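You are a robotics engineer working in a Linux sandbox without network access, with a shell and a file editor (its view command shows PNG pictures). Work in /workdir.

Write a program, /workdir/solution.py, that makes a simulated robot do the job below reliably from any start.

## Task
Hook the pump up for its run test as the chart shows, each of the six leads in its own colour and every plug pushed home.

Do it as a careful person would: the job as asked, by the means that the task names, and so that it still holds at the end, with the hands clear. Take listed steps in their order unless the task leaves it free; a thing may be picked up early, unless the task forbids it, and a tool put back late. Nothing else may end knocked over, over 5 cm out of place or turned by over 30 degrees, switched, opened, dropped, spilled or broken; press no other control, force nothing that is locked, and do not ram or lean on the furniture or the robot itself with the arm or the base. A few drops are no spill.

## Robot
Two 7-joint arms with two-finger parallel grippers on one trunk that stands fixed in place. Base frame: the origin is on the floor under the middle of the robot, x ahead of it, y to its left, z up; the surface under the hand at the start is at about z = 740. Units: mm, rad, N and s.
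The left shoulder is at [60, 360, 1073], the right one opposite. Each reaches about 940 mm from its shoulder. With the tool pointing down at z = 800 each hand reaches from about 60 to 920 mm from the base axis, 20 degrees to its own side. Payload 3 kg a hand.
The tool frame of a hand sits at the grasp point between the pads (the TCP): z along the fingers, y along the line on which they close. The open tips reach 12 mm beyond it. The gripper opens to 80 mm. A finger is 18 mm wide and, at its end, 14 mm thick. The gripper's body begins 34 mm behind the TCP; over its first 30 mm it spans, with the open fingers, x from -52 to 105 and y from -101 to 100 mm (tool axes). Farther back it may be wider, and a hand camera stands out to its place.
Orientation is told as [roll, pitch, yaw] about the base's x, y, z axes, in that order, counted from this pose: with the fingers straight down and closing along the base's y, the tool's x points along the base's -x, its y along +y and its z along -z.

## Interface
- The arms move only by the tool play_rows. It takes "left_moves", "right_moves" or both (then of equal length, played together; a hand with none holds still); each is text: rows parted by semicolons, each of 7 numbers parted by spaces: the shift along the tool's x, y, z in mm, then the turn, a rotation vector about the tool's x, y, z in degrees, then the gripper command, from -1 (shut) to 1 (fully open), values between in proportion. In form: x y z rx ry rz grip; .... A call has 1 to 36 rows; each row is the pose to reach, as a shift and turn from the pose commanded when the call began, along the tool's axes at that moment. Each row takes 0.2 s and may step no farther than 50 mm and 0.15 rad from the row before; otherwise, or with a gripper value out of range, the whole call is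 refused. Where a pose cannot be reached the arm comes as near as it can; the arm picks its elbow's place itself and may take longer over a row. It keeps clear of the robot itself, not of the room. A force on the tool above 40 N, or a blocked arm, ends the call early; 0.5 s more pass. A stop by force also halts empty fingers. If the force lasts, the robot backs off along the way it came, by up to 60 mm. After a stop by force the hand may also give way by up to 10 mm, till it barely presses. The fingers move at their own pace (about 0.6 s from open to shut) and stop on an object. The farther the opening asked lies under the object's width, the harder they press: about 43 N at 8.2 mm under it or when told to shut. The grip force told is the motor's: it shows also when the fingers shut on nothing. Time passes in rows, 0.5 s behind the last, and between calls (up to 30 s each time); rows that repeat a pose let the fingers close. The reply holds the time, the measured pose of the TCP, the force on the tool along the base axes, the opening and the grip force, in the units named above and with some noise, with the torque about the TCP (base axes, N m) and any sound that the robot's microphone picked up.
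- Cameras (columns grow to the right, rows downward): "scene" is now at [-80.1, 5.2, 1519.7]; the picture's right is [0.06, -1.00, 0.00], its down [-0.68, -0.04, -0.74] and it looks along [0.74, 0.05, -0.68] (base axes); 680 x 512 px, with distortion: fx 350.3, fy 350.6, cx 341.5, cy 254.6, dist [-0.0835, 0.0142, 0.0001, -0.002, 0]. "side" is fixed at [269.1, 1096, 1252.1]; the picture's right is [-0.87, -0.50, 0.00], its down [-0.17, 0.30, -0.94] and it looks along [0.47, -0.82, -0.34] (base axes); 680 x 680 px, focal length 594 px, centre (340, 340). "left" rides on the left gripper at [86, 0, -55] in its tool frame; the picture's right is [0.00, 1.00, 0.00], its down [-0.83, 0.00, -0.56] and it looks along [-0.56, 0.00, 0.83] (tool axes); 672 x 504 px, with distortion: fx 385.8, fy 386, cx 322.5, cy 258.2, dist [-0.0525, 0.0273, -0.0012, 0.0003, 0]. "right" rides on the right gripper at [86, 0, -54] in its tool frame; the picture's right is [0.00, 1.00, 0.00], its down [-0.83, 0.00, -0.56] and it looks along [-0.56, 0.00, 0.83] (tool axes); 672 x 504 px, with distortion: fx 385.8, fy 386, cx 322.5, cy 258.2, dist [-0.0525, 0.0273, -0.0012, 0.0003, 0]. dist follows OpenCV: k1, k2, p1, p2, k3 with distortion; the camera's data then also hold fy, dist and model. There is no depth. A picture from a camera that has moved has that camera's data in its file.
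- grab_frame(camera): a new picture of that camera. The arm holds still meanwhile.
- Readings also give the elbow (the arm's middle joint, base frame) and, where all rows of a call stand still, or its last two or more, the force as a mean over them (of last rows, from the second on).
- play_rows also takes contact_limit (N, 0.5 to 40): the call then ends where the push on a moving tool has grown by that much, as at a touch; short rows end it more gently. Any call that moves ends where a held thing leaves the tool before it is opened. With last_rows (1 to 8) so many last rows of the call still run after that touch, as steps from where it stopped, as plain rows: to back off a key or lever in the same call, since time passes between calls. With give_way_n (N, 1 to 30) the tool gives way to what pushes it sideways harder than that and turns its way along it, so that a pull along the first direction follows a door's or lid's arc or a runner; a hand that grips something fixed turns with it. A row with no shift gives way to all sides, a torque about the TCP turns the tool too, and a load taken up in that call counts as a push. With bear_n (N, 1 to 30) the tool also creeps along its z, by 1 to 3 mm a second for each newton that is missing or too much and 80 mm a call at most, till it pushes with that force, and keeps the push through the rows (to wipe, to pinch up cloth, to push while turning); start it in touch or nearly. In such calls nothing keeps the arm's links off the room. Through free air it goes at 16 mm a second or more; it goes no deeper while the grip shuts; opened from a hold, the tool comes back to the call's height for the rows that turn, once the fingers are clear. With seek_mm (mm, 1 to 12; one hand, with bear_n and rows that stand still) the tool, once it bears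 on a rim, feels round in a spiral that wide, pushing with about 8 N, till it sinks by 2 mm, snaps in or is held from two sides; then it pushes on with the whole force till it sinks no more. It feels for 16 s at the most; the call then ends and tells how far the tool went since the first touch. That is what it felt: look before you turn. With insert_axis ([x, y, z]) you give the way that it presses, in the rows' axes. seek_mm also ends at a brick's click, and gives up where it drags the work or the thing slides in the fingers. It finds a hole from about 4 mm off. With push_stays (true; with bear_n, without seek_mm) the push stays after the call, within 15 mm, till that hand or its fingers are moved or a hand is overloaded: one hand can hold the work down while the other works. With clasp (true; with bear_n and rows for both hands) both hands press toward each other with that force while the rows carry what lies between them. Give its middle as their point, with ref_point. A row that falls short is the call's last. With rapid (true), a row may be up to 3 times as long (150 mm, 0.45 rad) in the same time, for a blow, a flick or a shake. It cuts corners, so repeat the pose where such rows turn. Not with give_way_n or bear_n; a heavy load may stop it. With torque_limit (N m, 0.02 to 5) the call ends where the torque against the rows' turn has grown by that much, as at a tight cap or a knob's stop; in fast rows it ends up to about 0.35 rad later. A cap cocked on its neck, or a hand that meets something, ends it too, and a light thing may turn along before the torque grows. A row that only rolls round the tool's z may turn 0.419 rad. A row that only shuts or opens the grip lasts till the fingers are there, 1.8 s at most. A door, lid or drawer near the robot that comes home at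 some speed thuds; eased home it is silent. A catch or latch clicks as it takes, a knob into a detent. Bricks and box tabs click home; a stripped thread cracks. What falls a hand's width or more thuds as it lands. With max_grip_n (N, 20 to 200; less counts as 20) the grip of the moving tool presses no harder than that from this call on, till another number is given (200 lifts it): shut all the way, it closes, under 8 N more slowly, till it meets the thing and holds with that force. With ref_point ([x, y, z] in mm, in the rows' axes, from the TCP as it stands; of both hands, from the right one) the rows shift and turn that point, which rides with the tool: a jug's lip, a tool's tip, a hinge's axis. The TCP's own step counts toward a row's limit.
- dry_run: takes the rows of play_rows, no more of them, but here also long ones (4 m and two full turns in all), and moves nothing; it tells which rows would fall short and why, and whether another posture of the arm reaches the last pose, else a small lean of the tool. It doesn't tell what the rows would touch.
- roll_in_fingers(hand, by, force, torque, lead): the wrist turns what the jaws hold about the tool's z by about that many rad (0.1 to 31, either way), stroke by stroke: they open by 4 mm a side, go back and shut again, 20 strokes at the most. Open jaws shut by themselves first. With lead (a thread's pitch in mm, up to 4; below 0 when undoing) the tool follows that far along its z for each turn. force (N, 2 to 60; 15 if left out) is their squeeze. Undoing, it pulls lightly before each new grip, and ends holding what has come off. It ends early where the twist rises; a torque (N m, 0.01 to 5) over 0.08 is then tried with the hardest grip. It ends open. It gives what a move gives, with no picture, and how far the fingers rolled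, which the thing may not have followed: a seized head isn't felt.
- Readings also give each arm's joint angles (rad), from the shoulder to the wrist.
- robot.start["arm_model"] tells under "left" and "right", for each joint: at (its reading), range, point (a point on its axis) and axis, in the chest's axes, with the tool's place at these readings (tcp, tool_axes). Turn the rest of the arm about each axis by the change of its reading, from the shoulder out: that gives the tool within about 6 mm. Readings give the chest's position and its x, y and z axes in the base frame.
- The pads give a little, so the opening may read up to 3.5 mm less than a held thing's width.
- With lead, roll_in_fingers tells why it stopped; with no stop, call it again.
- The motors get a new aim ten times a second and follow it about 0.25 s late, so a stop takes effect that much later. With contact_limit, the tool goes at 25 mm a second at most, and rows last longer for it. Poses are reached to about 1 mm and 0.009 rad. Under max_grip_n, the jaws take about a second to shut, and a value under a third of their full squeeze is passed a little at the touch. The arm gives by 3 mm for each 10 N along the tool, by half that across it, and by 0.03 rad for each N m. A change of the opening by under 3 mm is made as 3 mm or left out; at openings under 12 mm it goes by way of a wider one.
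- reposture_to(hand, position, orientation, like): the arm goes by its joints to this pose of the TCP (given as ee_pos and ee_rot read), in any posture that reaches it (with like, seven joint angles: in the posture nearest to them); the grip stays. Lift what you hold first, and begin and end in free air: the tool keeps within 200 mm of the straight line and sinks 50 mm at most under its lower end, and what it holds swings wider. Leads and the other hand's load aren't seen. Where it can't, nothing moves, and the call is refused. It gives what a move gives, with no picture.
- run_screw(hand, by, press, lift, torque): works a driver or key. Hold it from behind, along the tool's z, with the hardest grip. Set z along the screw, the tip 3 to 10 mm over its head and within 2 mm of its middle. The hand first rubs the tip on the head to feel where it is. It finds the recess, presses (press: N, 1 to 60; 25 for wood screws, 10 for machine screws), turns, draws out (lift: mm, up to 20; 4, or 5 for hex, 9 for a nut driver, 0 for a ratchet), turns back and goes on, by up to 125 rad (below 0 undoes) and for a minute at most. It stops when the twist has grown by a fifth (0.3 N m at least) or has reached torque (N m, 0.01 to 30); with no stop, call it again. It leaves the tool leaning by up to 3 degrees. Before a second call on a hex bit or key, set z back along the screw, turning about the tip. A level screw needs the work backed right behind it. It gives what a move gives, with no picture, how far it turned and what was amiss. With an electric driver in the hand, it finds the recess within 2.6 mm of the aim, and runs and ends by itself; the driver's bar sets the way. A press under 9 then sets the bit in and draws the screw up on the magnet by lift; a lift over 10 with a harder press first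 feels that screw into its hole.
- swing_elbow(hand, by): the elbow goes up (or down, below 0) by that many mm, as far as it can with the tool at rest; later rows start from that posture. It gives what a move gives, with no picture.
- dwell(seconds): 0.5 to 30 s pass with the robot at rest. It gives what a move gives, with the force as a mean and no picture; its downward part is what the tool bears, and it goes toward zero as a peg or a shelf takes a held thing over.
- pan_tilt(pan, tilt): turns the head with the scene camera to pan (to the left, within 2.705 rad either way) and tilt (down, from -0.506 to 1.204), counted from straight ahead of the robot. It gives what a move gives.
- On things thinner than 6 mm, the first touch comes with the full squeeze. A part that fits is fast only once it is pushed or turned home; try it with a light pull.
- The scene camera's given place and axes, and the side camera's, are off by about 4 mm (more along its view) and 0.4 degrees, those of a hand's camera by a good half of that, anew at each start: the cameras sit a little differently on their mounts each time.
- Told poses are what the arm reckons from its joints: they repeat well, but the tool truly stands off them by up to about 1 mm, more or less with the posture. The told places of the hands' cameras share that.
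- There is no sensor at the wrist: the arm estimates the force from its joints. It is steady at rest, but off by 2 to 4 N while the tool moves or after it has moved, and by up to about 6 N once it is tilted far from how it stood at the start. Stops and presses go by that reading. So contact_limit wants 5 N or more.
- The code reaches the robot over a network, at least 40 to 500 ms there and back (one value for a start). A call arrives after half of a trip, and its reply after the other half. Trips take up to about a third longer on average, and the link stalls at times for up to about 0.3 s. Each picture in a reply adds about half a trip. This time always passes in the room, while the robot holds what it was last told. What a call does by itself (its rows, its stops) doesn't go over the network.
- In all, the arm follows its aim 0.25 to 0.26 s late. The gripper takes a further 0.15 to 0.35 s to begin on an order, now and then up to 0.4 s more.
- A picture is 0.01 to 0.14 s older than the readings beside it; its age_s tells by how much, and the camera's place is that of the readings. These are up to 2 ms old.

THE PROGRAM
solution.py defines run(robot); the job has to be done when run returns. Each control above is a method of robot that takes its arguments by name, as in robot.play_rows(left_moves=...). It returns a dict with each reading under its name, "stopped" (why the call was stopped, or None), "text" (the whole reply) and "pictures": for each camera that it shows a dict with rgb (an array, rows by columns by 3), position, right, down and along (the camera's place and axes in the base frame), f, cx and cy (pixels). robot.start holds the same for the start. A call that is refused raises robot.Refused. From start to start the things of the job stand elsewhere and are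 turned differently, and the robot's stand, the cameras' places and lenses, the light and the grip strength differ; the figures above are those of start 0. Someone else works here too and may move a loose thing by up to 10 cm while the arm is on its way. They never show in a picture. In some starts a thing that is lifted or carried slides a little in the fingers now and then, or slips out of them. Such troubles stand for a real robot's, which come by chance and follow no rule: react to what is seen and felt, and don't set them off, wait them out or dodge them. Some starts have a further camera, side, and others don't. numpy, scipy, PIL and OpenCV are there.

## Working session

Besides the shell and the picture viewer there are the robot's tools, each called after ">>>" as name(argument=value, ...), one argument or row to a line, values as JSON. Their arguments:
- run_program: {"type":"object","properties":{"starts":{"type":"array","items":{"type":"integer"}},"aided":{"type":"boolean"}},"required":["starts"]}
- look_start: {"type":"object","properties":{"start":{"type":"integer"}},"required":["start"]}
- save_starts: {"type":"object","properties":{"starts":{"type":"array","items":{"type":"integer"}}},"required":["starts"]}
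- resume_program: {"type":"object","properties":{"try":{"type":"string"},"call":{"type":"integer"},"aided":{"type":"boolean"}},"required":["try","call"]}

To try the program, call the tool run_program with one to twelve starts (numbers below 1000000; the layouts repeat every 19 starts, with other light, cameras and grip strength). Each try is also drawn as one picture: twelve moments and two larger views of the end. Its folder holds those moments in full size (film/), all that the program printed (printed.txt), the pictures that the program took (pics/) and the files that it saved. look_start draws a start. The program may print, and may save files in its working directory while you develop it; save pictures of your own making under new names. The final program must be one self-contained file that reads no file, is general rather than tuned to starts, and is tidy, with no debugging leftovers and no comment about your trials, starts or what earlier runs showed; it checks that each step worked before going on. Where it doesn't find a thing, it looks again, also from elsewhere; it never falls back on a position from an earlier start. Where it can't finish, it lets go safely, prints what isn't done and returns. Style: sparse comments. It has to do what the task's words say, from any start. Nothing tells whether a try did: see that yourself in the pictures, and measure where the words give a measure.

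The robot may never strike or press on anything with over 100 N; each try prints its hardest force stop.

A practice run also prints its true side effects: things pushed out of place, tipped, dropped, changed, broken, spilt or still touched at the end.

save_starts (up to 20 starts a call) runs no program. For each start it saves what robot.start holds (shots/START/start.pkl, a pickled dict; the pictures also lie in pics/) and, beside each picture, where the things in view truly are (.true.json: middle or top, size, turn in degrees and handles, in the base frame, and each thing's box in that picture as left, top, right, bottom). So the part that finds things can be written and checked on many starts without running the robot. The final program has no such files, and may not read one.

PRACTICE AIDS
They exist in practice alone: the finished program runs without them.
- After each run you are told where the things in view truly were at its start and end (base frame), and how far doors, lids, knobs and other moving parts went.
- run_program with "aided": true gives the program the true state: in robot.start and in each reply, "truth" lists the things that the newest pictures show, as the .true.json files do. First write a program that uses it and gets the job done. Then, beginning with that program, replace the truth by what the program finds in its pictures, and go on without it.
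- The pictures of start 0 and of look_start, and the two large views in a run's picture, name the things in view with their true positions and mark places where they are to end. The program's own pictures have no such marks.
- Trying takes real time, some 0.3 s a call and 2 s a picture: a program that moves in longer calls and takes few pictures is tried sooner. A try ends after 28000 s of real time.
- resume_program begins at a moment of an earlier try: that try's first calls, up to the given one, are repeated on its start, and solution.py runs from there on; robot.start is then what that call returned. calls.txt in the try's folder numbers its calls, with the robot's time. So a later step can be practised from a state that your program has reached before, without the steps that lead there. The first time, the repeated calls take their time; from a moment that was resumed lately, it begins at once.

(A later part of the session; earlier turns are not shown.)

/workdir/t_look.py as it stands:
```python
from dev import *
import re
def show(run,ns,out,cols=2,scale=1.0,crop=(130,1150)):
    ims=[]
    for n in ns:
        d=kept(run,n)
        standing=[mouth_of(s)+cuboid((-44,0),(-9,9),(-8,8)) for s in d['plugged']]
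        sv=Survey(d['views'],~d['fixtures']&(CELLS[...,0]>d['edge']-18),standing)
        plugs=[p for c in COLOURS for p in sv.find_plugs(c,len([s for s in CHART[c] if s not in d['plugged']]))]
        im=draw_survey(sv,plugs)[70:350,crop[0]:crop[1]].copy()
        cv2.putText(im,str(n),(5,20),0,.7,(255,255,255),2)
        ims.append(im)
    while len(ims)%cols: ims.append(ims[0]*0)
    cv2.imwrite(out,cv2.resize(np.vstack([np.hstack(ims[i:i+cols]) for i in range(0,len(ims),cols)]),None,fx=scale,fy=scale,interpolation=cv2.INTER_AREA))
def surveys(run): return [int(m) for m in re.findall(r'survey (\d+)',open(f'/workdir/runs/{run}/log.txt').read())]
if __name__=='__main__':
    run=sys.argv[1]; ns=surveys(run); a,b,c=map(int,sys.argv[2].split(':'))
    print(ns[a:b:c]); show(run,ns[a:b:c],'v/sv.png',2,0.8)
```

```bash
cd /workdir; cat > lg.sh <<'E'
#!/bin/sh
# lg.sh RUN  -> main events
grep -E "RELAY|PLUG IN|PULL|DONE|SETBACK|STOP|PRESS|UNTWIST|heard" runs/$1/log.txt | sed -E 's/, -?0\.0, -?0\.0\]/]/g; s/, 6\.0\]/]/g; s/(EndGrip|SideGrip)\(/(/; s/(turn|pitch|offset|back)=//g; s/np.float64//g; s/ \(the readings.*//; s/; the commanded.*//' | cut -c1-${2:-150}
E
chmod +x lg.sh; ./lg.sh 012_start0; tail -12 runs/012_start0/log.txt | cut -c1-220; python3 t_look.py 012_start0 0:40:2
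```

```text
[10s c10] RELAY red right [-71.9, -345.7][-94.6] to [-119.0, -372.0][-84.0] (90, 30, 4)
[39s c26] RELAY blue left [-53.4, 322.9][91.4] to [-131.0, 312.0][84.0] (-90, 30, 4)
[67s c42] RELAY red left [-36.6, 169.3][74.8] to [-185.0, 168.0][84.0] (-90, 30, 4)
[97s c58] RELAY white left [-35.7, 394.1][82.4] to [-203.0, 384.0][84.0] (-90, 30, 4)
[128s c74] RELAY blue right [-15.5, -209.6][-87.8] to [-215.0, -228.0][-84.0] (90, 34, -3)
[151s c84] SETBACK a hand fell short of its aim
[163s c92] PLUG IN black tester COM left [-93.1, 285.3][59.8] (33, 11) 
[199s c109] DONE tester COM True
[201s c113] PLUG IN black pump Z2 right [-122.7, -236.5][-106.7] (29, 8) crowded
[259s c142] DONE pump Z2 True
[261s c146] PLUG IN yellow capacitor C1 right [-182.3, -308.8][-87.2] (29, 8) 
[307s c168] DONE capacitor C1 True
[310s c172] PLUG IN yellow tester AUX left [-204.7, 232.2][93.7] (33, 11) crowded
[349s c190] DONE tester AUX True
[352s c194] PLUG IN blue tester N left [-129.6, 308.1][84.8] (33, 11) 
[389s c211] DONE tester N True
[391s c215] PLUG IN blue pump U2 right [-200.0, -224.9][-96.1] (29, 8) 
[431s c232] DONE pump U2 True
[434s c236] PLUG IN green tester PE left [-163.9, 390.8][90.2] (33, 11) 
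[477s c255] DONE tester PE True
[480s c259] PLUG IN green pump PE right [-173.9, -150.5][-92.0] (29, 8) 
[519s c276] DONE pump PE True
[522s c280] PLUG IN red pump U1 right [-115.0, -358.7][-97.2] (29, 8) 
[566s c299] DONE pump U1 True
[573s c306] PLUG IN red tester L left [-183.3, 152.4][110.3] (33, 11) crowded
[613s c324] DONE tester L True
[616s c328] PLUG IN white capacitor C2 left [-201.4, 381.4][96.6] (29, 8) 
[663s c350] DONE capacitor C2 True
[641s c337] held 57 [-93.1, 38.2, 54.5][0.1, 0.2, -0.0] 0.52 gap 12.30 
[646s c340] held 58 [-38.7, -19.8, 41.2][-0.2, -0.1, -0.1] 0.70 gap 12.30 
[648s c341] tip [-3.6, -0.3, -0.8] allowed 21.26 pitch 28.82
[649s c342] push 10.50 9 -> -1.59 F -0.50 snap False
[651s c344] held 59 [-38.3, -19.8, 40.9][-0.2, 0.2, 0.0] 0.72 gap 12.30 
[653s c345] tip [-2.4, -0.1, -0.8] allowed 20.83 pitch 28.53
[656s c346] push 10.50 9 -> 7.97 F 6.29 snap False
[658s c347] push 20.50 30 -> 12.88 F 26.77 snap True
[663s c350] DONE capacitor C2 True
[666s c353]   seen tester COM 18.22 0.50 empty 0.81
[666s c353]   seen pump Z2 17.89 0.55 empty 0.88
[666s c353] survey 60 1 loose 11 in
[2, 6, 10, 16, 27, 35, 43, 51, 60]
```

View /workdir/v/sv.png

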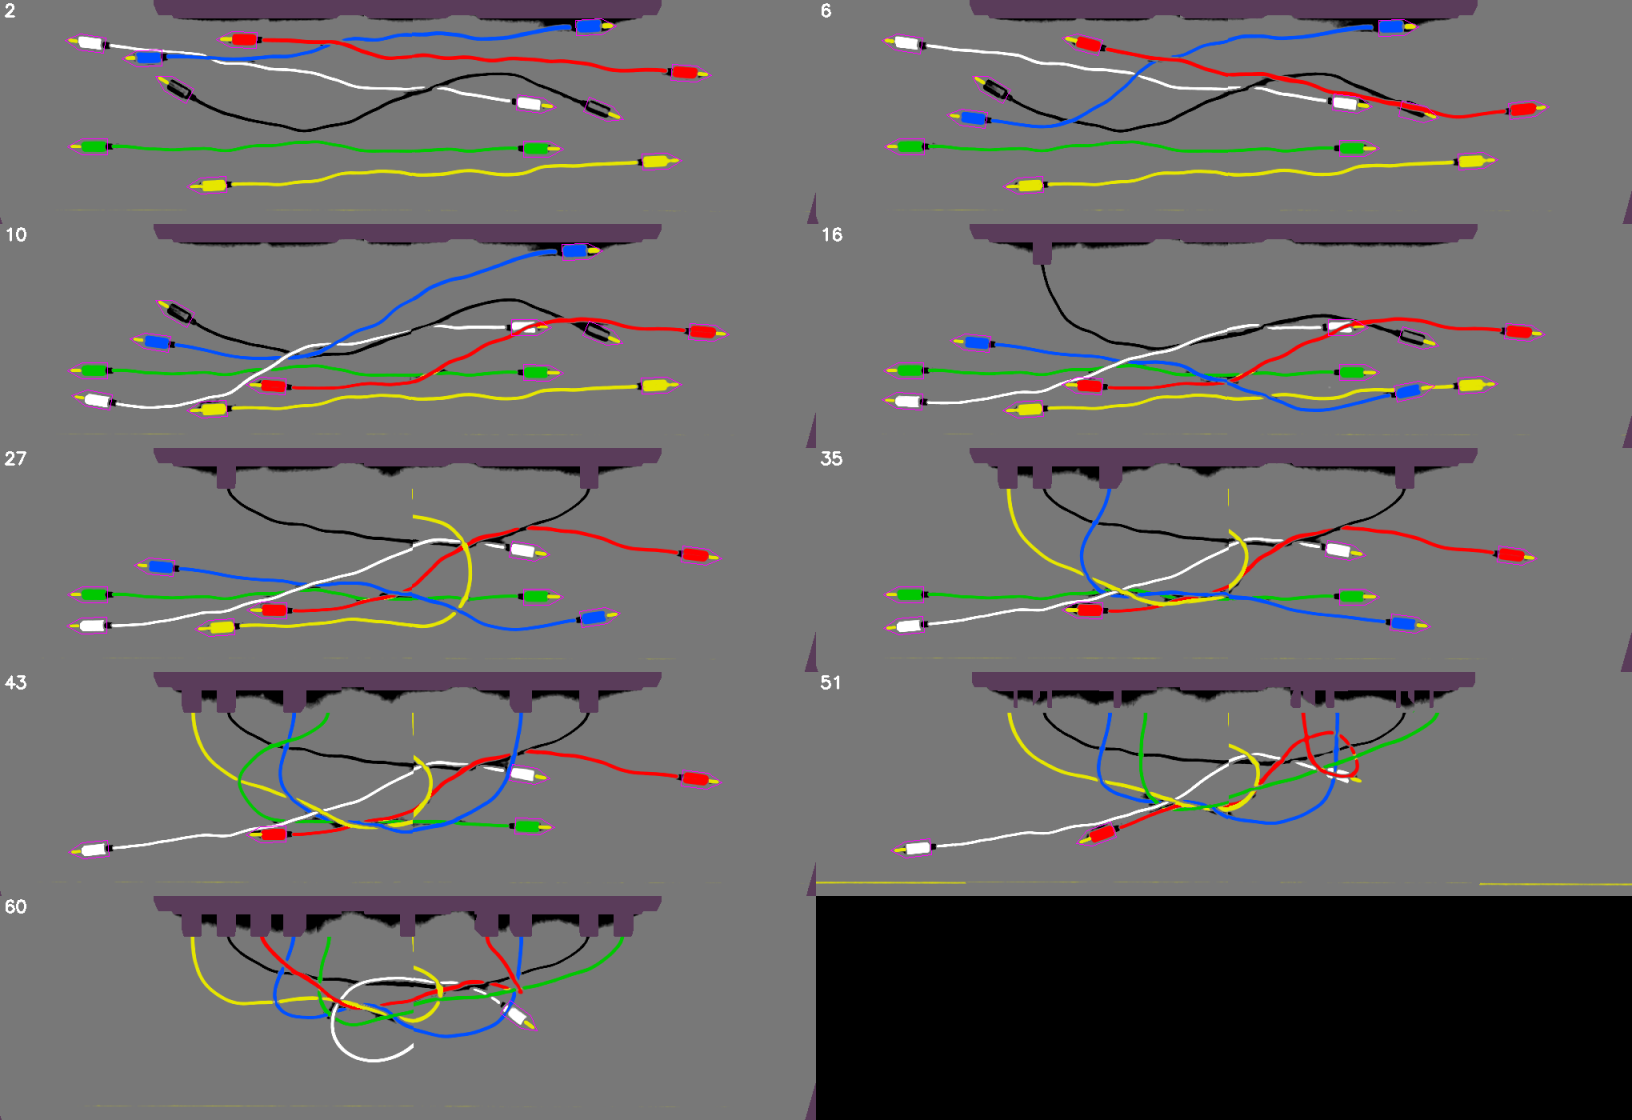

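```bash
cd /workdir; ./lg.sh 012_start4 130; python3 t_look.py 012_start4 0:60:3
```

```text
[10s c13] PULL yellow right pinch [-229.7, -44.9, 12.0][-61.0, -0.0, 180.0] tail 171.00 traced 481 to [-216.0, -112.0] 4.49 [-246.
[41s c29] RELAY white right [-50.6, -107.6][-98.8] to [-168.0, -96.0][-84.0] (90, 30, 4)
[66s c48] RELAY blue right [-61.6, -176.1][-85.9] to [-156.0, -204.0][-84.0] (90, 30, 4)
[91s c67] RELAY blue left [-57.1, 329.8][78.4] to [-120.0, 324.0][84.0] (-90, 30, 4)
[117s c86] RELAY red left [-47.5, 158.1][95.2] to [-174.0, 144.0][84.0] (-90, 30, 4)
[143s c105] RELAY red right [-16.2, -374.0][-76.8] to [-192.0, -384.0][-84.0] (90, 30, 4)
[169s c124] PULL yellow right pinch [-231.0, -141.5, 12.0][-57.0, -0.0, 180.0] tail 197.00 traced 327 to [-176.0, -432.0] 4.50 [-2
[207s c140] PULL yellow right pinch [-226.8, -333.6, 12.0][-27.5, -0.0, 180.0] tail 421.00 traced 451 to [-120.0, -208.0] 7.56 [-2
[243s c156] RELAY black right [-97.3, -316.6][-70.3] to [-198.0, -300.0][-84.0] (84, 30, 4)
[253s c162]    STOP stopped in row 1 (right hand): the held thing left the tool
[254s c162] SETBACK the fingers didn't close on the plug
[262s c171] RELAY black right [-89.7, -317.8][-70.9] to [-198.0, -300.0][-84.0] (90, 30, 4)
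[289s c190] PULL yellow right pinch [-230.1, -182.6, 12.0][52.0, -0.0, 180.0] tail 197.00 traced 215 to [-144.0, -400.0] 6.37 [-24
[319s c200]    heard: thud
[326s c206] PULL yellow right pinch [-229.2, -280.2, 12.0][18.5, -0.0, 180.0] tail 496.00 traced 411 to [-120.0, -128.0] 9.32 [-24
[365s c223] PULL yellow left pinch [-230.6, -169.2, 12.0][52.8, -0.0, 180.0] tail 212.00 traced 224 to [-168.0, -16.0] 4.29 [-244.
[400s c240] PLUG IN black pump Z2 right [-136.2, -326.8][-91.5] (29, 8) crowded
[430s c258] DONE pump Z2 True
[436s c265] PLUG IN black tester COM left [-160.3, 215.7][91.9] (33, 11) 
[468s c283] DONE tester COM True
[473s c290] PLUG IN red pump U1 right [-151.4, -399.5][-117.0] (29, 8) 
[502s c307] DONE pump U1 True
[508s c314] PLUG IN red tester L left [-163.0, 134.7][93.3] (33, 11) 
[543s c336] DONE tester L True
[548s c343] RELAY yellow right [-92.3, -48.0][-74.7] to [-162.0, -12.0][-84.0] (90, 30, 4)
[575s c362] PLUG IN white capacitor C2 left [-87.8, 437.2][92.5] (29, 8) 
[622s c389] DONE capacitor C2 True
[628s c396] RELAY white right [-153.1, -90.1][-121.6] to [-156.0, -300.0][-84.0] (90, 30, 4)
[656s c415] PLUG IN white pump Z1 right [-153.7, -301.1][-86.8] (29, 8) 
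[705s c456] SETBACK the plug sat badly in the fingers
[714s c464] PLUG IN white pump Z1 right [-157.9, -300.8][-82.4] (29, 8) 
[747s c483] DONE pump Z1 True
[752s c490] PLUG IN yellow tester AUX left [-158.8, -12.5][-80.1] (33, 11) 
[781s c507] DONE tester AUX True
[787s c514] PULL yellow left pinch [-230.2, 135.0, 12.0][27.3, -0.0, 180.0] tail 177.00 traced 265 to [-216.0, 336.0] 5.29 [-247.1
[817s c524]    heard: thud
[827s c530] PULL yellow left pinch [-229.1, 291.0, 12.0][3.2, -0.0, 180.0] tail 382.00 traced 551 to [-120.0, 128.0] 3.16 [-244.0,
[867s c546] PULL yellow left pinch [-231.5, 152.7, 12.0][23.5, -0.0, 180.0] tail 167.00 traced 258 to [-216.0, 336.0] 5.25 [-246.6
[895s c556]    heard: thud
[905s c562] PULL yellow left pinch [-229.7, 288.7, 12.0][-5.1, -0.0, 180.0] tail 252.00 traced 300 to [-176.0, 160.0] 9.32 [-246.0
[932s c572]    STOP stopped in row 19 (left hand): the force on the tool passed its limit at 42 N
[937s c572] UNTWIST left [-141.9, 215.3, 215.9][116.7, 10.2, 177.5] [-121.5, 235.0, 275.2][180.0, 15.0, 180.0]
[946s c580] PULL yellow left pinch [-229.5, 197.2, 12.0][26.6, -0.0, 180.0] tail 162.00 traced 225 to [-208.0, 352.0] 5.51 [-245.7
[982s c596] PULL yellow left pinch [-229.1, 327.8, 12.0][-8.8, -0.0, 180.0] tail 342.00 traced 525 to [-120.0, 160.0] 2.91 [-244.0
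[1018s c609] RELAY yellow left [-141.6, 141.1][177.0] to [-168.0, 216.0][-84.0] (90, 30, 4)
[1044s c623] UNTWIST left [-173.6, 219.5, 186.9][-175.1, -22.8, -179.9] [-121.5, 235.0, 275.2][180.0, 15.0, 180.0]
[1051s c628] PLUG IN yellow capacitor C1 left [-166.3, 214.9][-101.6] (29, 8) 
[1084s c646] DONE capacitor C1 True
[1087s c650] RELAY green right [-187.0, -217.0][-89.3] to [-198.0, -204.0][-84.0] (90, 30, 4)
[1109s c666] PLUG IN green tester PE left [-205.7, 330.0][94.7] (33, 11) 
[1141s c684] DONE tester PE True
[1144s c688] PLUG IN green pump PE right [-196.3, -206.6][-76.6] (29, 8) 
[1175s c705] DONE pump PE True
[1178s c709] PLUG IN blue tester N left [-117.6, 319.5][101.6] (33, 11) 
[1220s c739] DONE tester N True
[1226s c746] PLUG IN blue pump U2 right [-167.3, -205.4][-92.4] (29, 8) 
[1255s c763] DONE pump U2 True
[2, 8, 14, 20, 26, 36, 47, 62, 72, 78, 84, 94, 109]
```

View /workdir/v/sv.png

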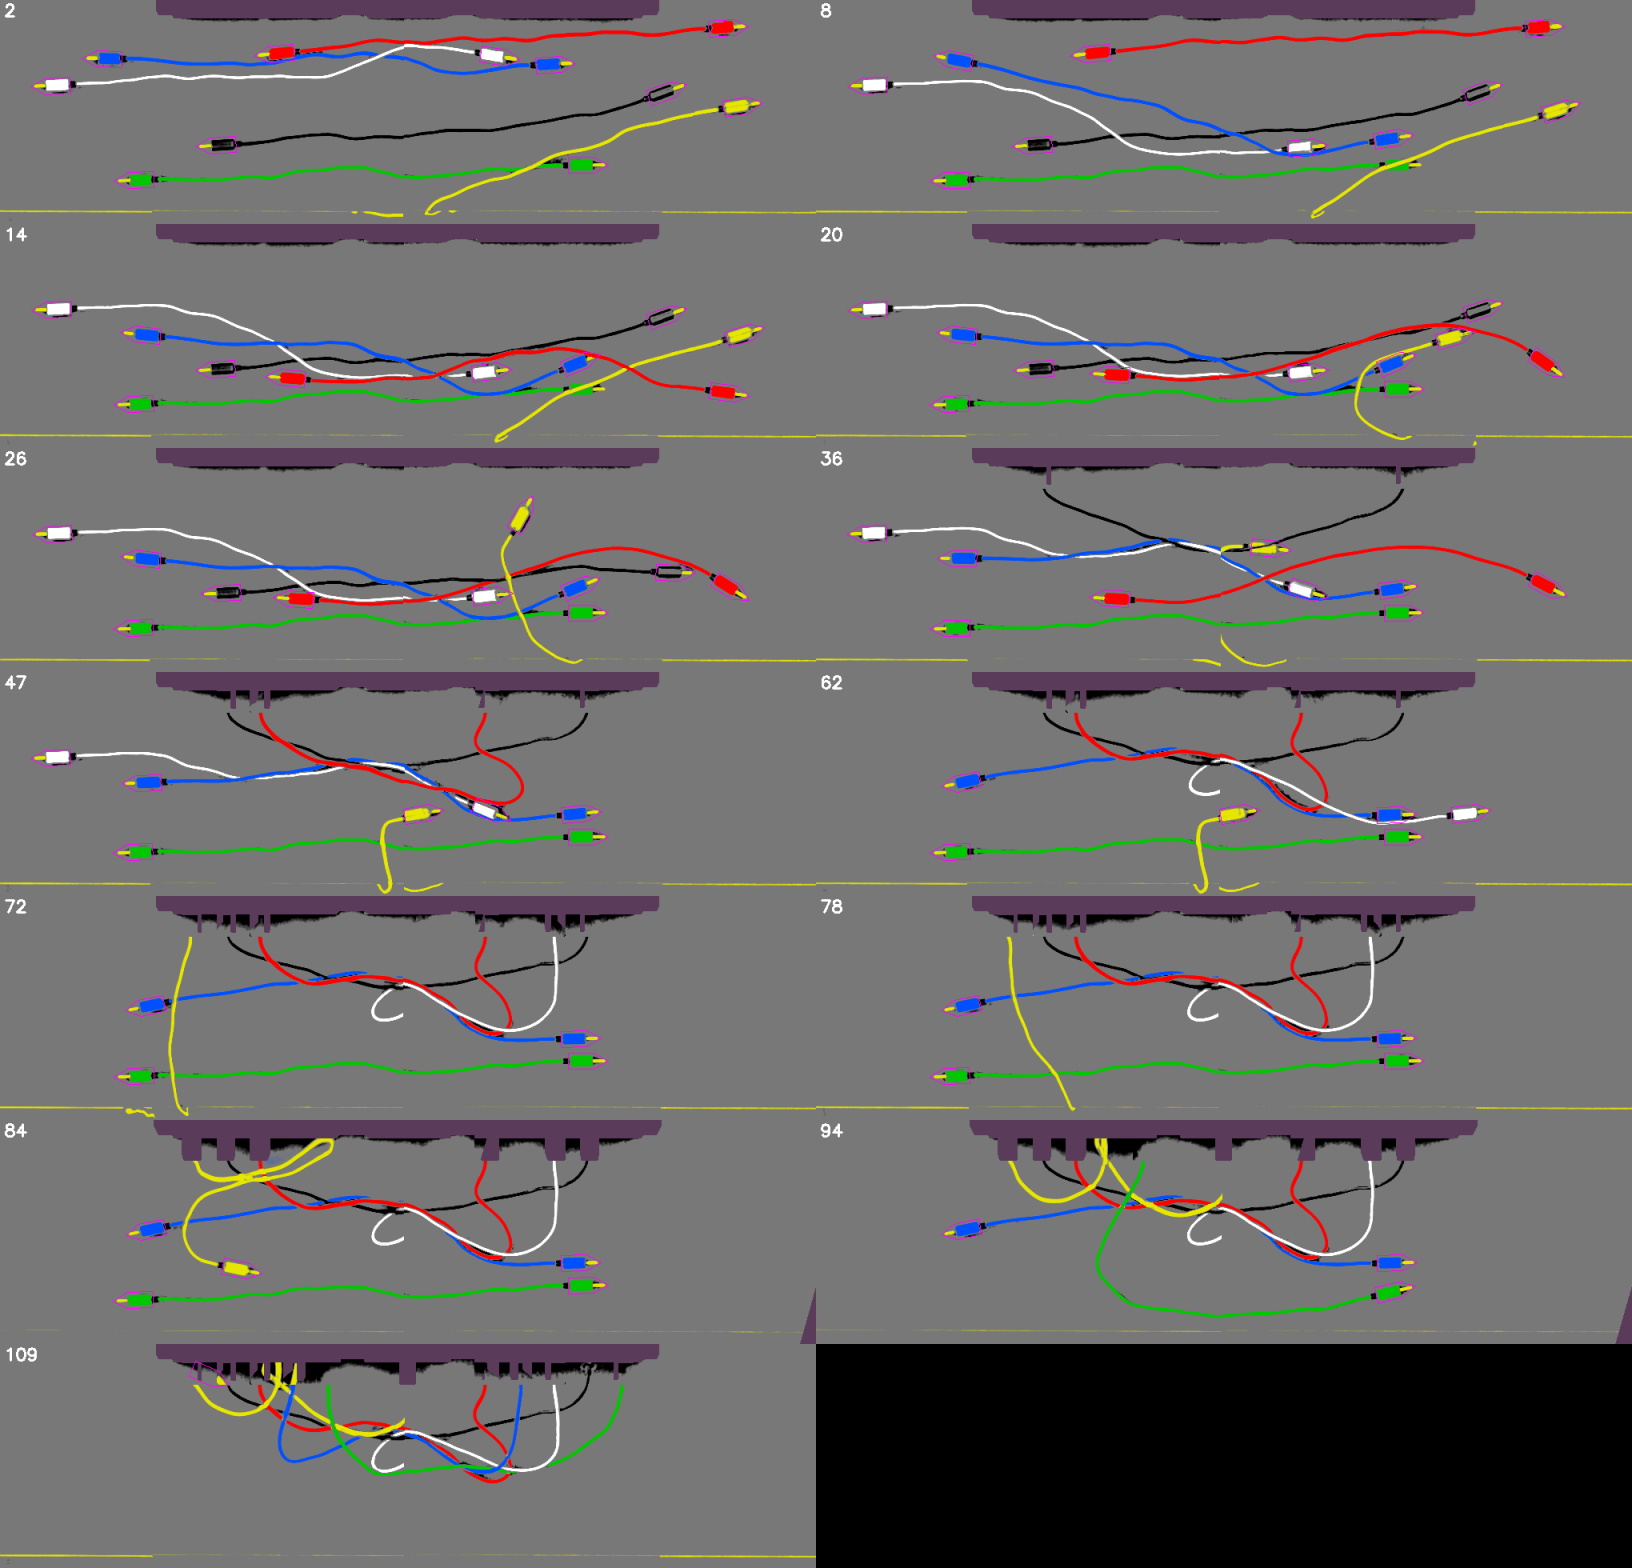

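```bash
cd /workdir; ./lg.sh 012_start18 130; python3 t_look.py 012_start18 0:60:3
```

```text
[7s c10] RELAY blue right [-74.2, -280.8][-95.1] to [-118.0, -264.0][-84.0] (90, 30, 4)
[32s c26] RELAY red right [-66.2, -364.2][-95.7] to [-154.0, -276.0][-84.0] (90, 30, 4)
[58s c43] RELAY blue left [-19.5, 259.1][84.5] to [-118.0, 300.0][84.0] (-90, 31, 0)
[84s c60] RELAY red left [-8.3, 177.4][82.5] to [-184.0, 156.0][84.0] (-90, 35.3, -5)
[98s c67] SETBACK the fingers didn't close on the plug
[104s c74] RELAY red left [-8.1, 177.3][82.5] to [-184.0, 156.0][84.0] (-90, 35.3, -5)
[119s c81] SETBACK the fingers didn't close on the plug
[130s c90] RELAY red right [-7.7, 176.4][82.5] to [-184.0, 156.0][84.0] (-90, 35.3, -5)
[148s c98] SETBACK the fingers didn't close on the plug
[155s c104] PULL red right pinch [-41.3, -140.6, 14.3][-173.0, -20.0, 180.0] tail 332.00 traced 499 to [-158.0, -464.0] 14.09 [-6.
[192s c117] RELAY red right [-43.5, -174.3][79.7] to [-118.0, -336.0][84.0] (-90, 30, 4)
[218s c137] PLUG IN blue tester N left [-116.3, 298.1][82.9] (30, 8) 
[261s c159] DONE tester N True
[264s c163] PLUG IN blue pump U2 right [-118.6, -244.1][-90.8] (29, 8) 
[301s c182] DONE pump U2 True
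[304s c186] PLUG IN yellow capacitor C1 right [-207.0, -288.9][-90.2] (29, 8) crowded
[344s c206] DONE capacitor C1 True
[348s c211] PLUG IN yellow tester AUX left [-203.2, 253.6][91.1] (33, 11) 
[384s c229] DONE tester AUX True
[387s c233] PLUG IN red pump U1 right [-185.9, -335.6][23.5] (29, 8) crowded
[394s c236] SETBACK the plug isn't where it was seen
[402s c244] PLUG IN green tester PE right [-164.2, 362.8][88.4] (33, 11) 
[454s c272] DONE tester PE True
[462s c279] PLUG IN green pump PE right [-161.7, -177.9][-82.9] (29, 8) crowded
[495s c297] DONE pump PE True
[498s c302] PLUG IN black pump Z2 right [-200.9, -366.4][-94.5] (29, 8) 
[512s c309]    heard: thud
[552s c332] SETBACK the plug is gone from its socket
[558s c338] PULL black right pinch [-99.6, -235.0, 14.3][-138.9, -20.0, -180.0] tail 57.00 traced 501 to [-206.0, -224.0] 1.40 [-4
[584s c353] PLUG IN red tester L right [-213.4, -276.8][45.9] (33, 11) 
[625s c372] DONE tester L True
[629s c376] PLUG IN red pump U1 right [-107.8, -282.8][-77.5] (29, 8) 
[678s c402] DONE pump U1 True
[682s c407] RELAY black right [-133.4, 168.9][81.8] to [-172.0, 228.0][84.0] (-90, 30, 4)
[712s c425] PLUG IN black tester COM left [-170.7, 227.6][79.8] (33, 11) 
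[750s c444] DONE tester COM True
[752s c448] PLUG IN black pump Z2 right [-139.2, -202.0][-36.6] (29, 8) 
[786s c466] DONE pump Z2 True
[788s c471] RELAY white left [-62.3, 421.9][84.1] to [-118.0, 420.0][84.0] (-90, 30, 4)
[814s c488] RELAY white left [-117.4, 419.3][80.7] to [-118.0, 420.0][84.0] (-90, 30, 4)
[838s c505] PULL white right pinch [-104.0, -31.0, 14.3][-136.7, -20.0, -180.0] tail 87.00 traced 502 to [-206.0, 304.0] 4.20 [-11
[861s c513] SETBACK the cord didn't follow
[868s c517]    STOP stopped in row 5 (right hand): the force on the tool passed its limit at 49 N
[870s c518]    STOP stopped in row 3 (right hand): the force on the tool passed its limit at 63 N
[871s c518] UNTWIST left [-301.1, 740.0, 343.2][179.3, 0.7, -180.0] [-121.5, 319.9, 275.2][180.0, 15.0, 180.0]
[874s c519] UNTWIST right [-127.9, 73.6, 133.8][-138.7, -21.4, -176.3] [-121.5, -235.0, 275.2][180.0, 15.0, 180.0]
[879s c525] PLUG IN white pump Z1 right [-175.2, 0.8][-114.6] (29, 8) crowded
[904s c535] SETBACK the plug slipped out
[915s c543] PLUG IN white capacitor C2 right [-149.7, 289.4][88.4] (29, 8) 
[953s c561] DONE capacitor C2 True
[957s c565] PLUG IN white pump Z1 right [-97.1, -182.1][0.8] (29, 8) 
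[983s c579] SETBACK the plug sat badly in the fingers
[988s c584] PLUG IN white pump Z1 right [-102.1, -204.5][-18.1] (29, 8) 
[1021s c603] DONE pump Z1 True
[2, 8, 14, 22, 34, 44, 56, 66, 74, 82]
```

View /workdir/v/sv.png

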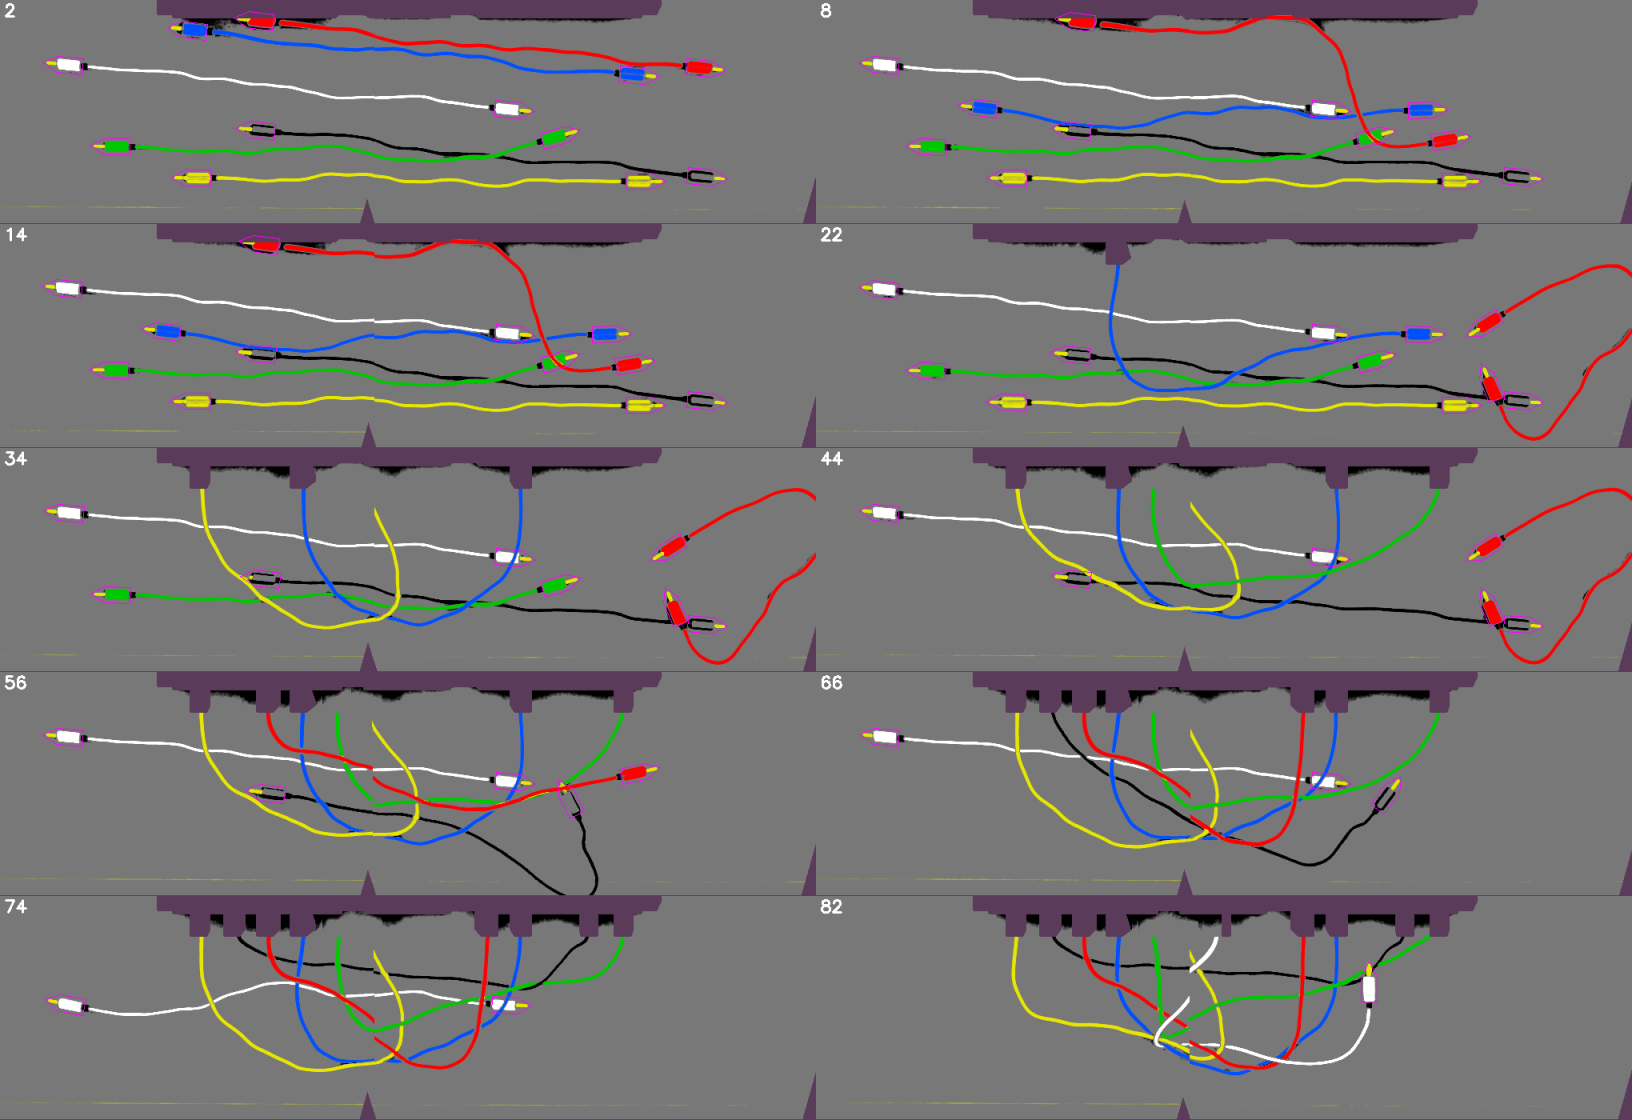

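```bash
cd /workdir; f(){ awk -v a=$2 -v b=$3 '{t=substr($1,2)+0} t>=a&&t<=b' runs/$1/log.txt | grep -v -E "park|seen|survey" | sed -E 's/, -?0\.0, -?0\.0\]/]/g; s/(turn|pitch|offset|back)=//g' | cut -c1-${4:-170}; }; declare -f f > fn.sh; f 012_start18 84 150 | grep -E "close|took|RELAY"; echo; f 012_start18 402 455; echo; f 012_start18 498 553; echo; f 012_start18 1022 1100; echo; ./lg.sh 012_start5 130 | grep -v DONE
```

```text
[84s c60] RELAY red left [-8.3, 177.4, 6.0][82.5] to [-184.0, 156.0, 6.0][84.0] EndGrip(-90, 35.3, -5)
[90s c63] close 9 [-8.1, 178.3, 5.7][81.6, -0.4, -1.9] 0.89 [0.9, -0.1, -0.3]
[98s c67] took EndGrip(-90, 35.3, -5) rest 4.82 z 5.62 gap 0.00 
[98s c67] SETBACK the fingers didn't close on the plug
[104s c74] RELAY red left [-8.1, 177.3, 6.0][82.5] to [-184.0, 156.0, 6.0][84.0] EndGrip(-90, 35.3, -5)
[110s c77] close 11 [-7.4, 178.5, 5.9][81.6, -0.4, -1.5] 0.89 [1.3, -0.5, -0.1]
[119s c81] took EndGrip(-90, 35.3, -5) rest 3.92 z 5.82 gap 0.00 
[119s c81] SETBACK the fingers didn't close on the plug
[130s c90] RELAY red right [-7.7, 176.4, 6.0][82.5] to [-184.0, 156.0, 6.0][84.0] EndGrip(-90, 35.3, -5)
[140s c94] close 13 [-8.5, 178.0, 6.4][81.6, -0.6, -2.0] 0.88 [1.4, 1.0, 0.4]
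[148s c98] took EndGrip(-90, 35.3, -5) rest 5.19 z 5.79 gap 0.00 
[148s c98] SETBACK the fingers didn't close on the plug

[402s c244] PLUG IN green tester PE right [-164.2, 362.8, 6.0][88.4] SideGrip(33, 11) 
[413s c248] close 37 [-163.1, 363.6, 6.8][88.8, 0.2, 1.7] 0.98 [0.8, -1.1, 0.8]
[419s c251] took SideGrip(33, 11) rest -0.10 z -0.10 gap 12.30 
[424s c253] mouth [0.0, 1.2, -0.6] 1.00 F [0.1, -0.4, 1.3]
[424s c253] held 38 [-89.2, 171.2, 54.9][1.3, -0.2, 0.1] 0.75 gap 12.30 
[428s c256] held 39 [-37.9, 115.3, 40.5][-0.7, 0.2, 0.1] 0.74 gap 12.30 
[430s c257] tip [-3.2, -0.1, -0.5] allowed 19.28 pitch 32.71
[432s c258] push 10.50 9 -> 8.07 F 5.40 snap False
[434s c259] push 20.50 30 -> 13.99 F 18.41 snap False
[437s c260] wiggle 22 -> 16.54 F 19.01 snap False
[438s c261] push 23.50 34 -> 16.62 F 23.02 snap False
[444s c265] regrip 15.50 12.70 [-1.2, -2.0, 2.3]
[446s c267] push 20.50 30 -> 15.58 F 13.12 snap False
[449s c268] wiggle 22 -> 17.75 F 16.91 snap False
[450s c269] push 23.50 34 -> 17.75 F 20.32 snap False
[454s c272] DONE tester PE True

[498s c301]    dry: right hand would fall short: row 2, 3, 4, 5, 6, 7 (row 2: the arm would meet the other arm; short by 211.0 mm and 0.524 rad; another posture of the ar
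[498s c302] PLUG IN black pump Z2 right [-200.9, -366.4, 6.0][-94.5] SideGrip(29, 8) 
[506s c305] close 45 [-201.2, -365.1, 5.8][-94.4, 0.5, 2.2] 0.76 [-1.3, -0.4, -0.2]
[512s c308] took SideGrip(29, 8) rest -0.60 z -0.40 gap 12.50 
[512s c309]    heard: thud
[517s c310] mouth [0.0, 1.0, -0.0] 1.00 F [-1.0, 1.2, 2.4]
[517s c310] held 46 [-91.9, -172.6, 56.6][-0.5, 0.1, 0.5] 0.82 gap 12.50 
[521s c313] held 47 [-37.8, -228.1, 41.8][0.0, -4.0, -1.1] 0.61 gap 12.50 
[522s c314] tip [-2.8, -0.2, 0.9] allowed 23.58 pitch 33.00
[524s c315] push 10.50 9 -> 2.52 F 2.29 snap False
[527s c316] wiggle 9 -> 2.60 F 8.39 snap False
[528s c318] held 48 [-35.8, -227.9, 42.2][-0.5, -2.1, -0.2] 0.79 gap 12.50 
[530s c319] tip [-1.5, 0.4, 1.0] allowed 23.33 pitch 35.00
[532s c320] push 10.50 9 -> 2.83 F 0.60 snap False
[534s c321] wiggle 9 -> 2.99 F 6.69 snap False
[535s c323] held 49 [-34.6, -226.4, 39.2][0.0, -4.9, -0.8] 0.76 gap 12.50 
[537s c324] tip [-1.1, 1.1, 1.5] allowed 24.60 pitch 39.88
[539s c325] push 10.50 9 -> 4.23 F 1.60 snap False
[541s c326] wiggle 9 -> 5.19 F 9.90 snap False
[544s c327] push 20.50 30 -> 14.39 F 20.98 snap False
[546s c328] wiggle 22 -> 22.43 F 18.88 snap False
[548s c329] push 23.50 34 -> 21.55 F -0.21 snap False
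[552s c332] SETBACK the plug is gone from its socket

[1023s c607]    dry: right hand would fall short: row 2, 3 (row 2: the arm would meet the other arm; short by 11.0 mm and 0.0 rad; no clear posture reaches the last pose 
[1023s c608]    dry: left hand would fall short: row 1, 2 (row 1: the arm is stretched; short by 21.0 mm and 0.017 rad; no clear posture reaches the last pose from here; 
[1033s c613] inspect 90 [1.8, -0.1, 0.8][0.0] 1.00
[1033s c613]    capacitor C2 15.13 0.84 True
[1033s c613]    capacitor C1 16.01 0.79 True
[1038s c618] inspect 91 [1.4, -0.4, -0.0][0.0] 1.00
[1038s c618]    pump U2 15.94 0.78 True
[1038s c618]    pump U1 16.13 0.80 True
[1038s c618]    pump PE 15.97 0.83 True
[1038s c618]    pump Z2 16.00 0.52 True
[1038s c618]    pump Z1 14.89 0.82 True

[10s c10] RELAY black left [-101.4, 296.8][97.7] to [-167.0, 240.0][84.0] (-90, 30, 4)
[37s c26] RELAY white right [-73.9, -259.6][-91.6] to [-137.0, -240.0][-84.0] (90, 30, 4)
[63s c42] RELAY black right [-46.1, -245.5][-90.4] to [-143.0, -324.0][-84.0] (90, 30, 4)
[91s c58] RELAY white left [-35.9, 285.1][86.6] to [-119.0, 300.0][84.0] (-90, 30, 4)
[118s c74] RELAY blue left [-25.1, 432.0][90.0] to [-179.0, 384.0][84.0] (-90, 30, 4)
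[148s c90] RELAY blue right [-26.5, -116.2][-93.9] to [-161.0, -156.0][-84.0] (90, 30, 4)
[178s c107] RELAY red left [-38.5, 157.0][52.5] to [-167.0, 96.0][84.0] (-78, 31, 0)
[195s c114] SETBACK the fingers didn't close on the plug
[201s c120] RELAY red right [-17.2, -352.4][-89.6] to [-119.0, -408.0][-84.0] (90, 30, 4)
[228s c136] RELAY red left [-41.7, 126.8][67.5] to [-173.0, 132.0][84.0] (-90, 30, 4)
[260s c153] PLUG IN red pump U1 right [-119.6, -404.9][-90.2] (29, 8) 
[304s c175] PLUG IN red tester L left [-179.4, 131.1][94.5] (33, 11) crowded
[374s c218] SETBACK the plug sat badly in the fingers
[380s c223] PLUG IN red tester L left [-178.5, 137.0][51.7] (33, 11) crowded
[426s c250] PLUG IN black pump Z2 right [-140.7, -332.3][-96.6] (29, 8) 
[464s c271] PLUG IN black tester COM left [-157.9, 205.2][87.0] (33, 11) 
[500s c292] PLUG IN yellow capacitor C1 right [-197.4, -355.8][-89.0] (29, 8) 
[551s c317]    STOP stopped in row 7 (right hand): the force on the tool passed its limit at 40 N
[560s c323] PLUG IN yellow tester AUX left [-219.5, 186.3][96.1] (33, 11) crowded
[603s c346] PLUG IN green tester PE left [-208.5, 299.5][93.3] (33, 11) 
[645s c368] PLUG IN green pump PE right [-175.5, -241.3][-88.4] (29, 8) 
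[683s c389] PLUG IN blue tester N left [-175.7, 365.7][106.4] (33, 11) 
[723s c410] PLUG IN blue pump U2 right [-165.7, -152.7][-115.4] (29, 8) crowded
[767s c433] RELAY white left [-118.3, 299.6][90.0] to [-119.0, 300.0][84.0] (-90, 30, 4)
[795s c449] PLUG IN white capacitor C2 left [-118.6, 300.4][82.4] (29, 8) 
[837s c471] PLUG IN white pump Z1 right [-163.1, -231.5][-97.3] (29, 8) 
[886s c502]    STOP stopped in row 3 (right hand): the force on the tool passed its limit at 53 N
```

```bash
cd /workdir; . ./fn.sh; f 012_start5 512 556 140; echo; f 012_start5 850 895 140; echo; f 012_start5 304 375 140| grep -v "held"; echo; f 012_start4 660 706 140; grep -h "took EndGrip" runs/009*/log.txt runs/012*/log.txt | grep -v "pitch=30" | sed -E 's/(turn|pitch|offset|back)=//g' | cut -c1-130
```

```text
[512s c296] close 47 [-197.7, -353.0, 8.2][-88.8, -0.1, 0.7] 0.98 [-2.8, -0.3, 2.2]
[518s c299] took SideGrip(29, 8) rest 0.84 z 0.64 gap 12.60 
[524s c301] mouth [-0.0, 2.3, 0.7] 1.00 F [0.2, -0.2, 1.4]
[524s c301] held 48 [-93.2, -36.9, 55.3][0.0, -0.1, 0.7] 0.81 gap 12.60 
[529s c304] held 49 [-38.5, 22.2, 43.8][-0.1, 0.3, 0.9] 0.86 gap 12.60 
[530s c305] tip [-3.7, 0.7, 0.2] allowed 22.36 pitch 29.39
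[533s c306] push 10.50 9 -> 6.46 F 0.10 snap False
[536s c307] wiggle 9 -> 8.25 F 8.48 snap False
[538s c308] push 20.50 30 -> 12.05 F 25.77 snap False
[541s c309] wiggle 22 -> 14.45 F 24.57 snap False
[542s c310] push 23.50 34 -> 14.43 F 27.67 snap False
[548s c314] regrip 14.43 12.60 [-0.1, -0.0, -0.1]
[551s c316] push 20.50 30 -> 14.52 F 18.69 snap False
[551s c317]    STOP stopped in row 7 (right hand): the force on the tool passed its limit at 40 N (the readings are from after the stop); th
[553s c317] wiggle 22 -> 18.36 F 0.40 snap True
[556s c319] DONE capacitor C1 True

[852s c477] took SideGrip(29, 8) rest 0.94 z 1.04 gap 12.60 
[857s c479] mouth [0.0] 0.21 F [0.3, 0.7, 1.6]
[857s c479] held 78 [-93.1, -190.8, 55.9][-1.0, 0.3, -0.0] 0.74 gap 12.60 
[860s c482] held 79 [-38.0, -190.0, 41.8][-0.2, 0.1, -0.5] 0.76 gap 12.60 
[862s c483] tip [-3.6, -0.4, -0.7] allowed 20.63 pitch 28.48
[864s c484] push 10.50 9 -> -3.14 F -0.00 snap False
[865s c486] held 80 [-37.6, -189.9, 42.0][0.4, -0.0, 0.3] 0.81 gap 12.60 
[866s c487] tip [-2.8, 0.1, 0.1] allowed 20.67 pitch 28.30
[868s c488] push 10.50 9 -> -2.73 F -0.90 snap False
[869s c490] held 81 [-37.8, -190.7, 39.6][-0.1, 0.1, -0.6] 0.76 gap 12.60 
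[871s c491] tip [-3.2, -0.4, 0.1] allowed 20.54 pitch 28.30
[873s c492] push 10.50 9 -> -3.07 F 0.40 snap False
[874s c494] held 82 [-37.7, -189.5, 44.0][-0.0, 0.2, 0.3] 0.78 gap 12.60 
[876s c495] tip [-3.0, -0.6, 0.4] allowed 20.62 pitch 28.30
[877s c496] push 10.50 9 -> -2.95 F 1.80 snap False
[878s c498] held 83 [-38.1, -189.0, 42.4][-0.1, 0.4, 0.8] 0.88 gap 12.60 
[880s c499] tip [-2.6, -0.9, 0.7] allowed 20.61 pitch 27.73
[883s c500] push 10.50 9 -> 7.39 F 0.60 snap False
[886s c501] push 20.50 30 -> 10.30 F 0.00 snap False
[886s c502]    STOP stopped in row 3 (right hand): the force on the tool passed its limit at 53 N (the readings are from after the stop); th
[887s c502] wiggle 22 -> 13.13 F 1.00 snap False
[890s c503] push 23.50 34 -> 14.75 F 28.49 snap True
[895s c506] DONE pump Z1 True

[304s c175] PLUG IN red tester L left [-179.4, 131.1, 6.0][94.5] SideGrip(33, 11) crowded
[316s c179] close 25 [-180.9, 131.7, 8.4][94.1, -0.5, 1.3] 0.87 [0.8, 1.4, 2.4]
[324s c183] took SideGrip(33, 11) rest 4.16 z 4.06 gap 11.20 above
[329s c185] mouth [0.0] 0.38 F [0.5, -0.7, 1.6]
[334s c189] tip [-2.9, -0.5, -0.3] allowed 19.65 pitch 33.11
[336s c190] push 10.50 9 -> -2.57 F 0.20 snap False
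[339s c193] tip [-3.0, 0.5, -0.2] allowed 19.18 pitch 33.00
[340s c194] push 10.50 9 -> -2.64 F 0.90 snap False
[343s c197] tip [-2.8, 0.3, 0.3] allowed 18.51 pitch 33.00
[345s c198] push 10.50 9 -> -2.83 F -1.30 snap False
[348s c201] tip [-3.3, -0.3, -0.3] allowed 17.84 pitch 32.03
[349s c202] push 10.50 9 -> -3.35 F 0.90 snap False
[352s c205] tip [-2.7, 0.4, 0.4] allowed 17.69 pitch 32.08
[354s c206] push 10.50 9 -> -2.66 F 0.60 snap False
[357s c209] tip [-2.8, 0.2, -0.5] allowed 17.70 pitch 31.97
[358s c210] push 10.50 9 -> -2.70 F 1.10 snap False
[374s c218] SETBACK the plug sat badly in the fingers

[662s c418] close 54 [-153.7, -298.3, 8.3][-86.7, -2.3, 7.1] 1.00 [-2.8, 0.1, 2.3]
[667s c421] took SideGrip(29, 8) rest 0.77 z 1.07 gap 12.50 
[672s c423] mouth [-0.0, -3.4, -1.0] 0.62 F [-1.3, -1.2, 1.4]
[672s c423] held 55 [-92.8, -190.3, 56.0][-0.1, -1.1, 0.5] 0.54 gap 12.50 
[674s c426] held 56 [-38.1, -193.3, 40.5][0.0, -2.6, 0.8] 0.69 gap 12.50 
[675s c427] tip [-3.1, -0.9, 0.2] allowed 21.90 pitch 32.83
[676s c428] push 10.50 9 -> -3.08 F -1.00 snap False
[677s c430] held 57 [-38.2, -192.5, 40.3][-0.2, 0.5, 0.4] 0.67 gap 12.50 
[678s c431] tip [-3.4, 0.5, -0.3] allowed 21.72 pitch 32.26
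[680s c432] push 10.50 9 -> -3.34 F -2.90 snap False
[680s c434] held 58 [-38.2, -194.2, 39.7][-0.2, 0.3, 0.3] 0.70 gap 12.50 
[682s c435] tip [-3.8, -0.4, -0.9] allowed 20.93 pitch 31.63
[683s c436] push 10.50 9 -> -3.75 F -2.80 snap False
[684s c438] held 59 [-38.1, -192.8, 43.1][-0.4, 0.2, 0.3] 0.64 gap 12.50 
[685s c439] tip [-4.0, 0.3, 0.2] allowed 20.82 pitch 32.48
[686s c440] push 10.50 9 -> -3.95 F -3.40 snap False
[687s c442] held 60 [-37.9, -191.8, 40.5][0.1, 0.3, 0.0] 0.69 gap 12.50 
[688s c443] tip [-4.0, -0.2, -0.1] allowed 20.83 pitch 32.20
[689s c444] push 10.50 9 -> -4.01 F -3.70 snap False
[690s c446] held 61 [-37.6, -194.8, 41.8][0.4, 0.3, 0.2] 0.68 gap 12.50 
[691s c447] tip [-3.8, -0.2, 0.4] allowed 20.96 pitch 31.46
[692s c448] push 10.50 9 -> -3.82 F -2.80 snap False
[705s c456] SETBACK the plug sat badly in the fingers
[76s c45] took EndGrip(90, 34, -3) rest -1.25 gap 26.80 F [-0.7, 0.1, 3.2]
[24s c23] took EndGrip(-90, 31, 0) rest -2.44 gap 27.00 F [-0.8, 0.7, 4.9]
[61s c49] took EndGrip(-84, 38, -5) rest 10.68 gap 0.00 F [0.9, -0.6, 7.0]
[302s c321] took EndGrip(-84, 38, -5) rest 3.82 gap 0.00 F [1.0, 0.7, 5.3]
[333s c351] took EndGrip(-84, 38, -5) rest 3.59 gap 0.00 F [1.2, 0.8, 4.4]
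[359s c384] took EndGrip(-84, 38, -5) rest 2.95 gap 0.00 F [-1.5, 0.6, 5.4]
[388s c419] took EndGrip(-90, 38, -5) rest 3.63 gap 0.00 F [1.2, -0.6, 4.8]
[429s c483] took EndGrip(-84, 38, -5) rest 3.63 gap 0.00 F [0.3, 0.8, 3.3]
[974s c1173] took EndGrip(-84, 31, 0) rest 2.45 gap 0.00 F [-3.4, 3.0, 5.1]
[128s c76] took EndGrip(-90, 38, -5) rest 2.53 gap 0.00 F [1.6, 1.1, 4.2]
[148s c88] took EndGrip(-90, 38, -5) rest 3.53 gap 0.00 F [-0.5, 0.5, 2.6]
[169s c100] took EndGrip(-90, 38, -5) rest 2.51 gap 0.00 F [0.9, -0.7, 2.3]
[190s c112] took EndGrip(-90, 38, -5) rest 3.05 gap 0.00 F [-0.6, 0.8, 5.8]
[212s c128] took EndGrip(-90, 38, -5) rest 2.97 gap 26.90 F [-2.8, 1.5, 3.4]
[920s c536] took EndGrip(-90, 31, 0) rest 2.50 gap 0.00 F [1.3, -1.0, 0.9]
[143s c80] took EndGrip(90, 34, -3) rest -2.89 z -2.89 gap 27.00 
[71s c49] took EndGrip(-90, 31, 0) rest -2.76 z -2.76 gap 27.00 
[98s c67] took EndGrip(-90, 35.3, -5) rest 4.82 z 5.62 gap 0.00 
[119s c81] took EndGrip(-90, 35.3, -5) rest 3.92 z 5.82 gap 0.00 
[148s c98] took EndGrip(-90, 35.3, -5) rest 5.19 z 5.79 gap 0.00 
[195s c114] took EndGrip(-78, 31, 0) rest -0.18 z 1.02 gap 0.00 
```

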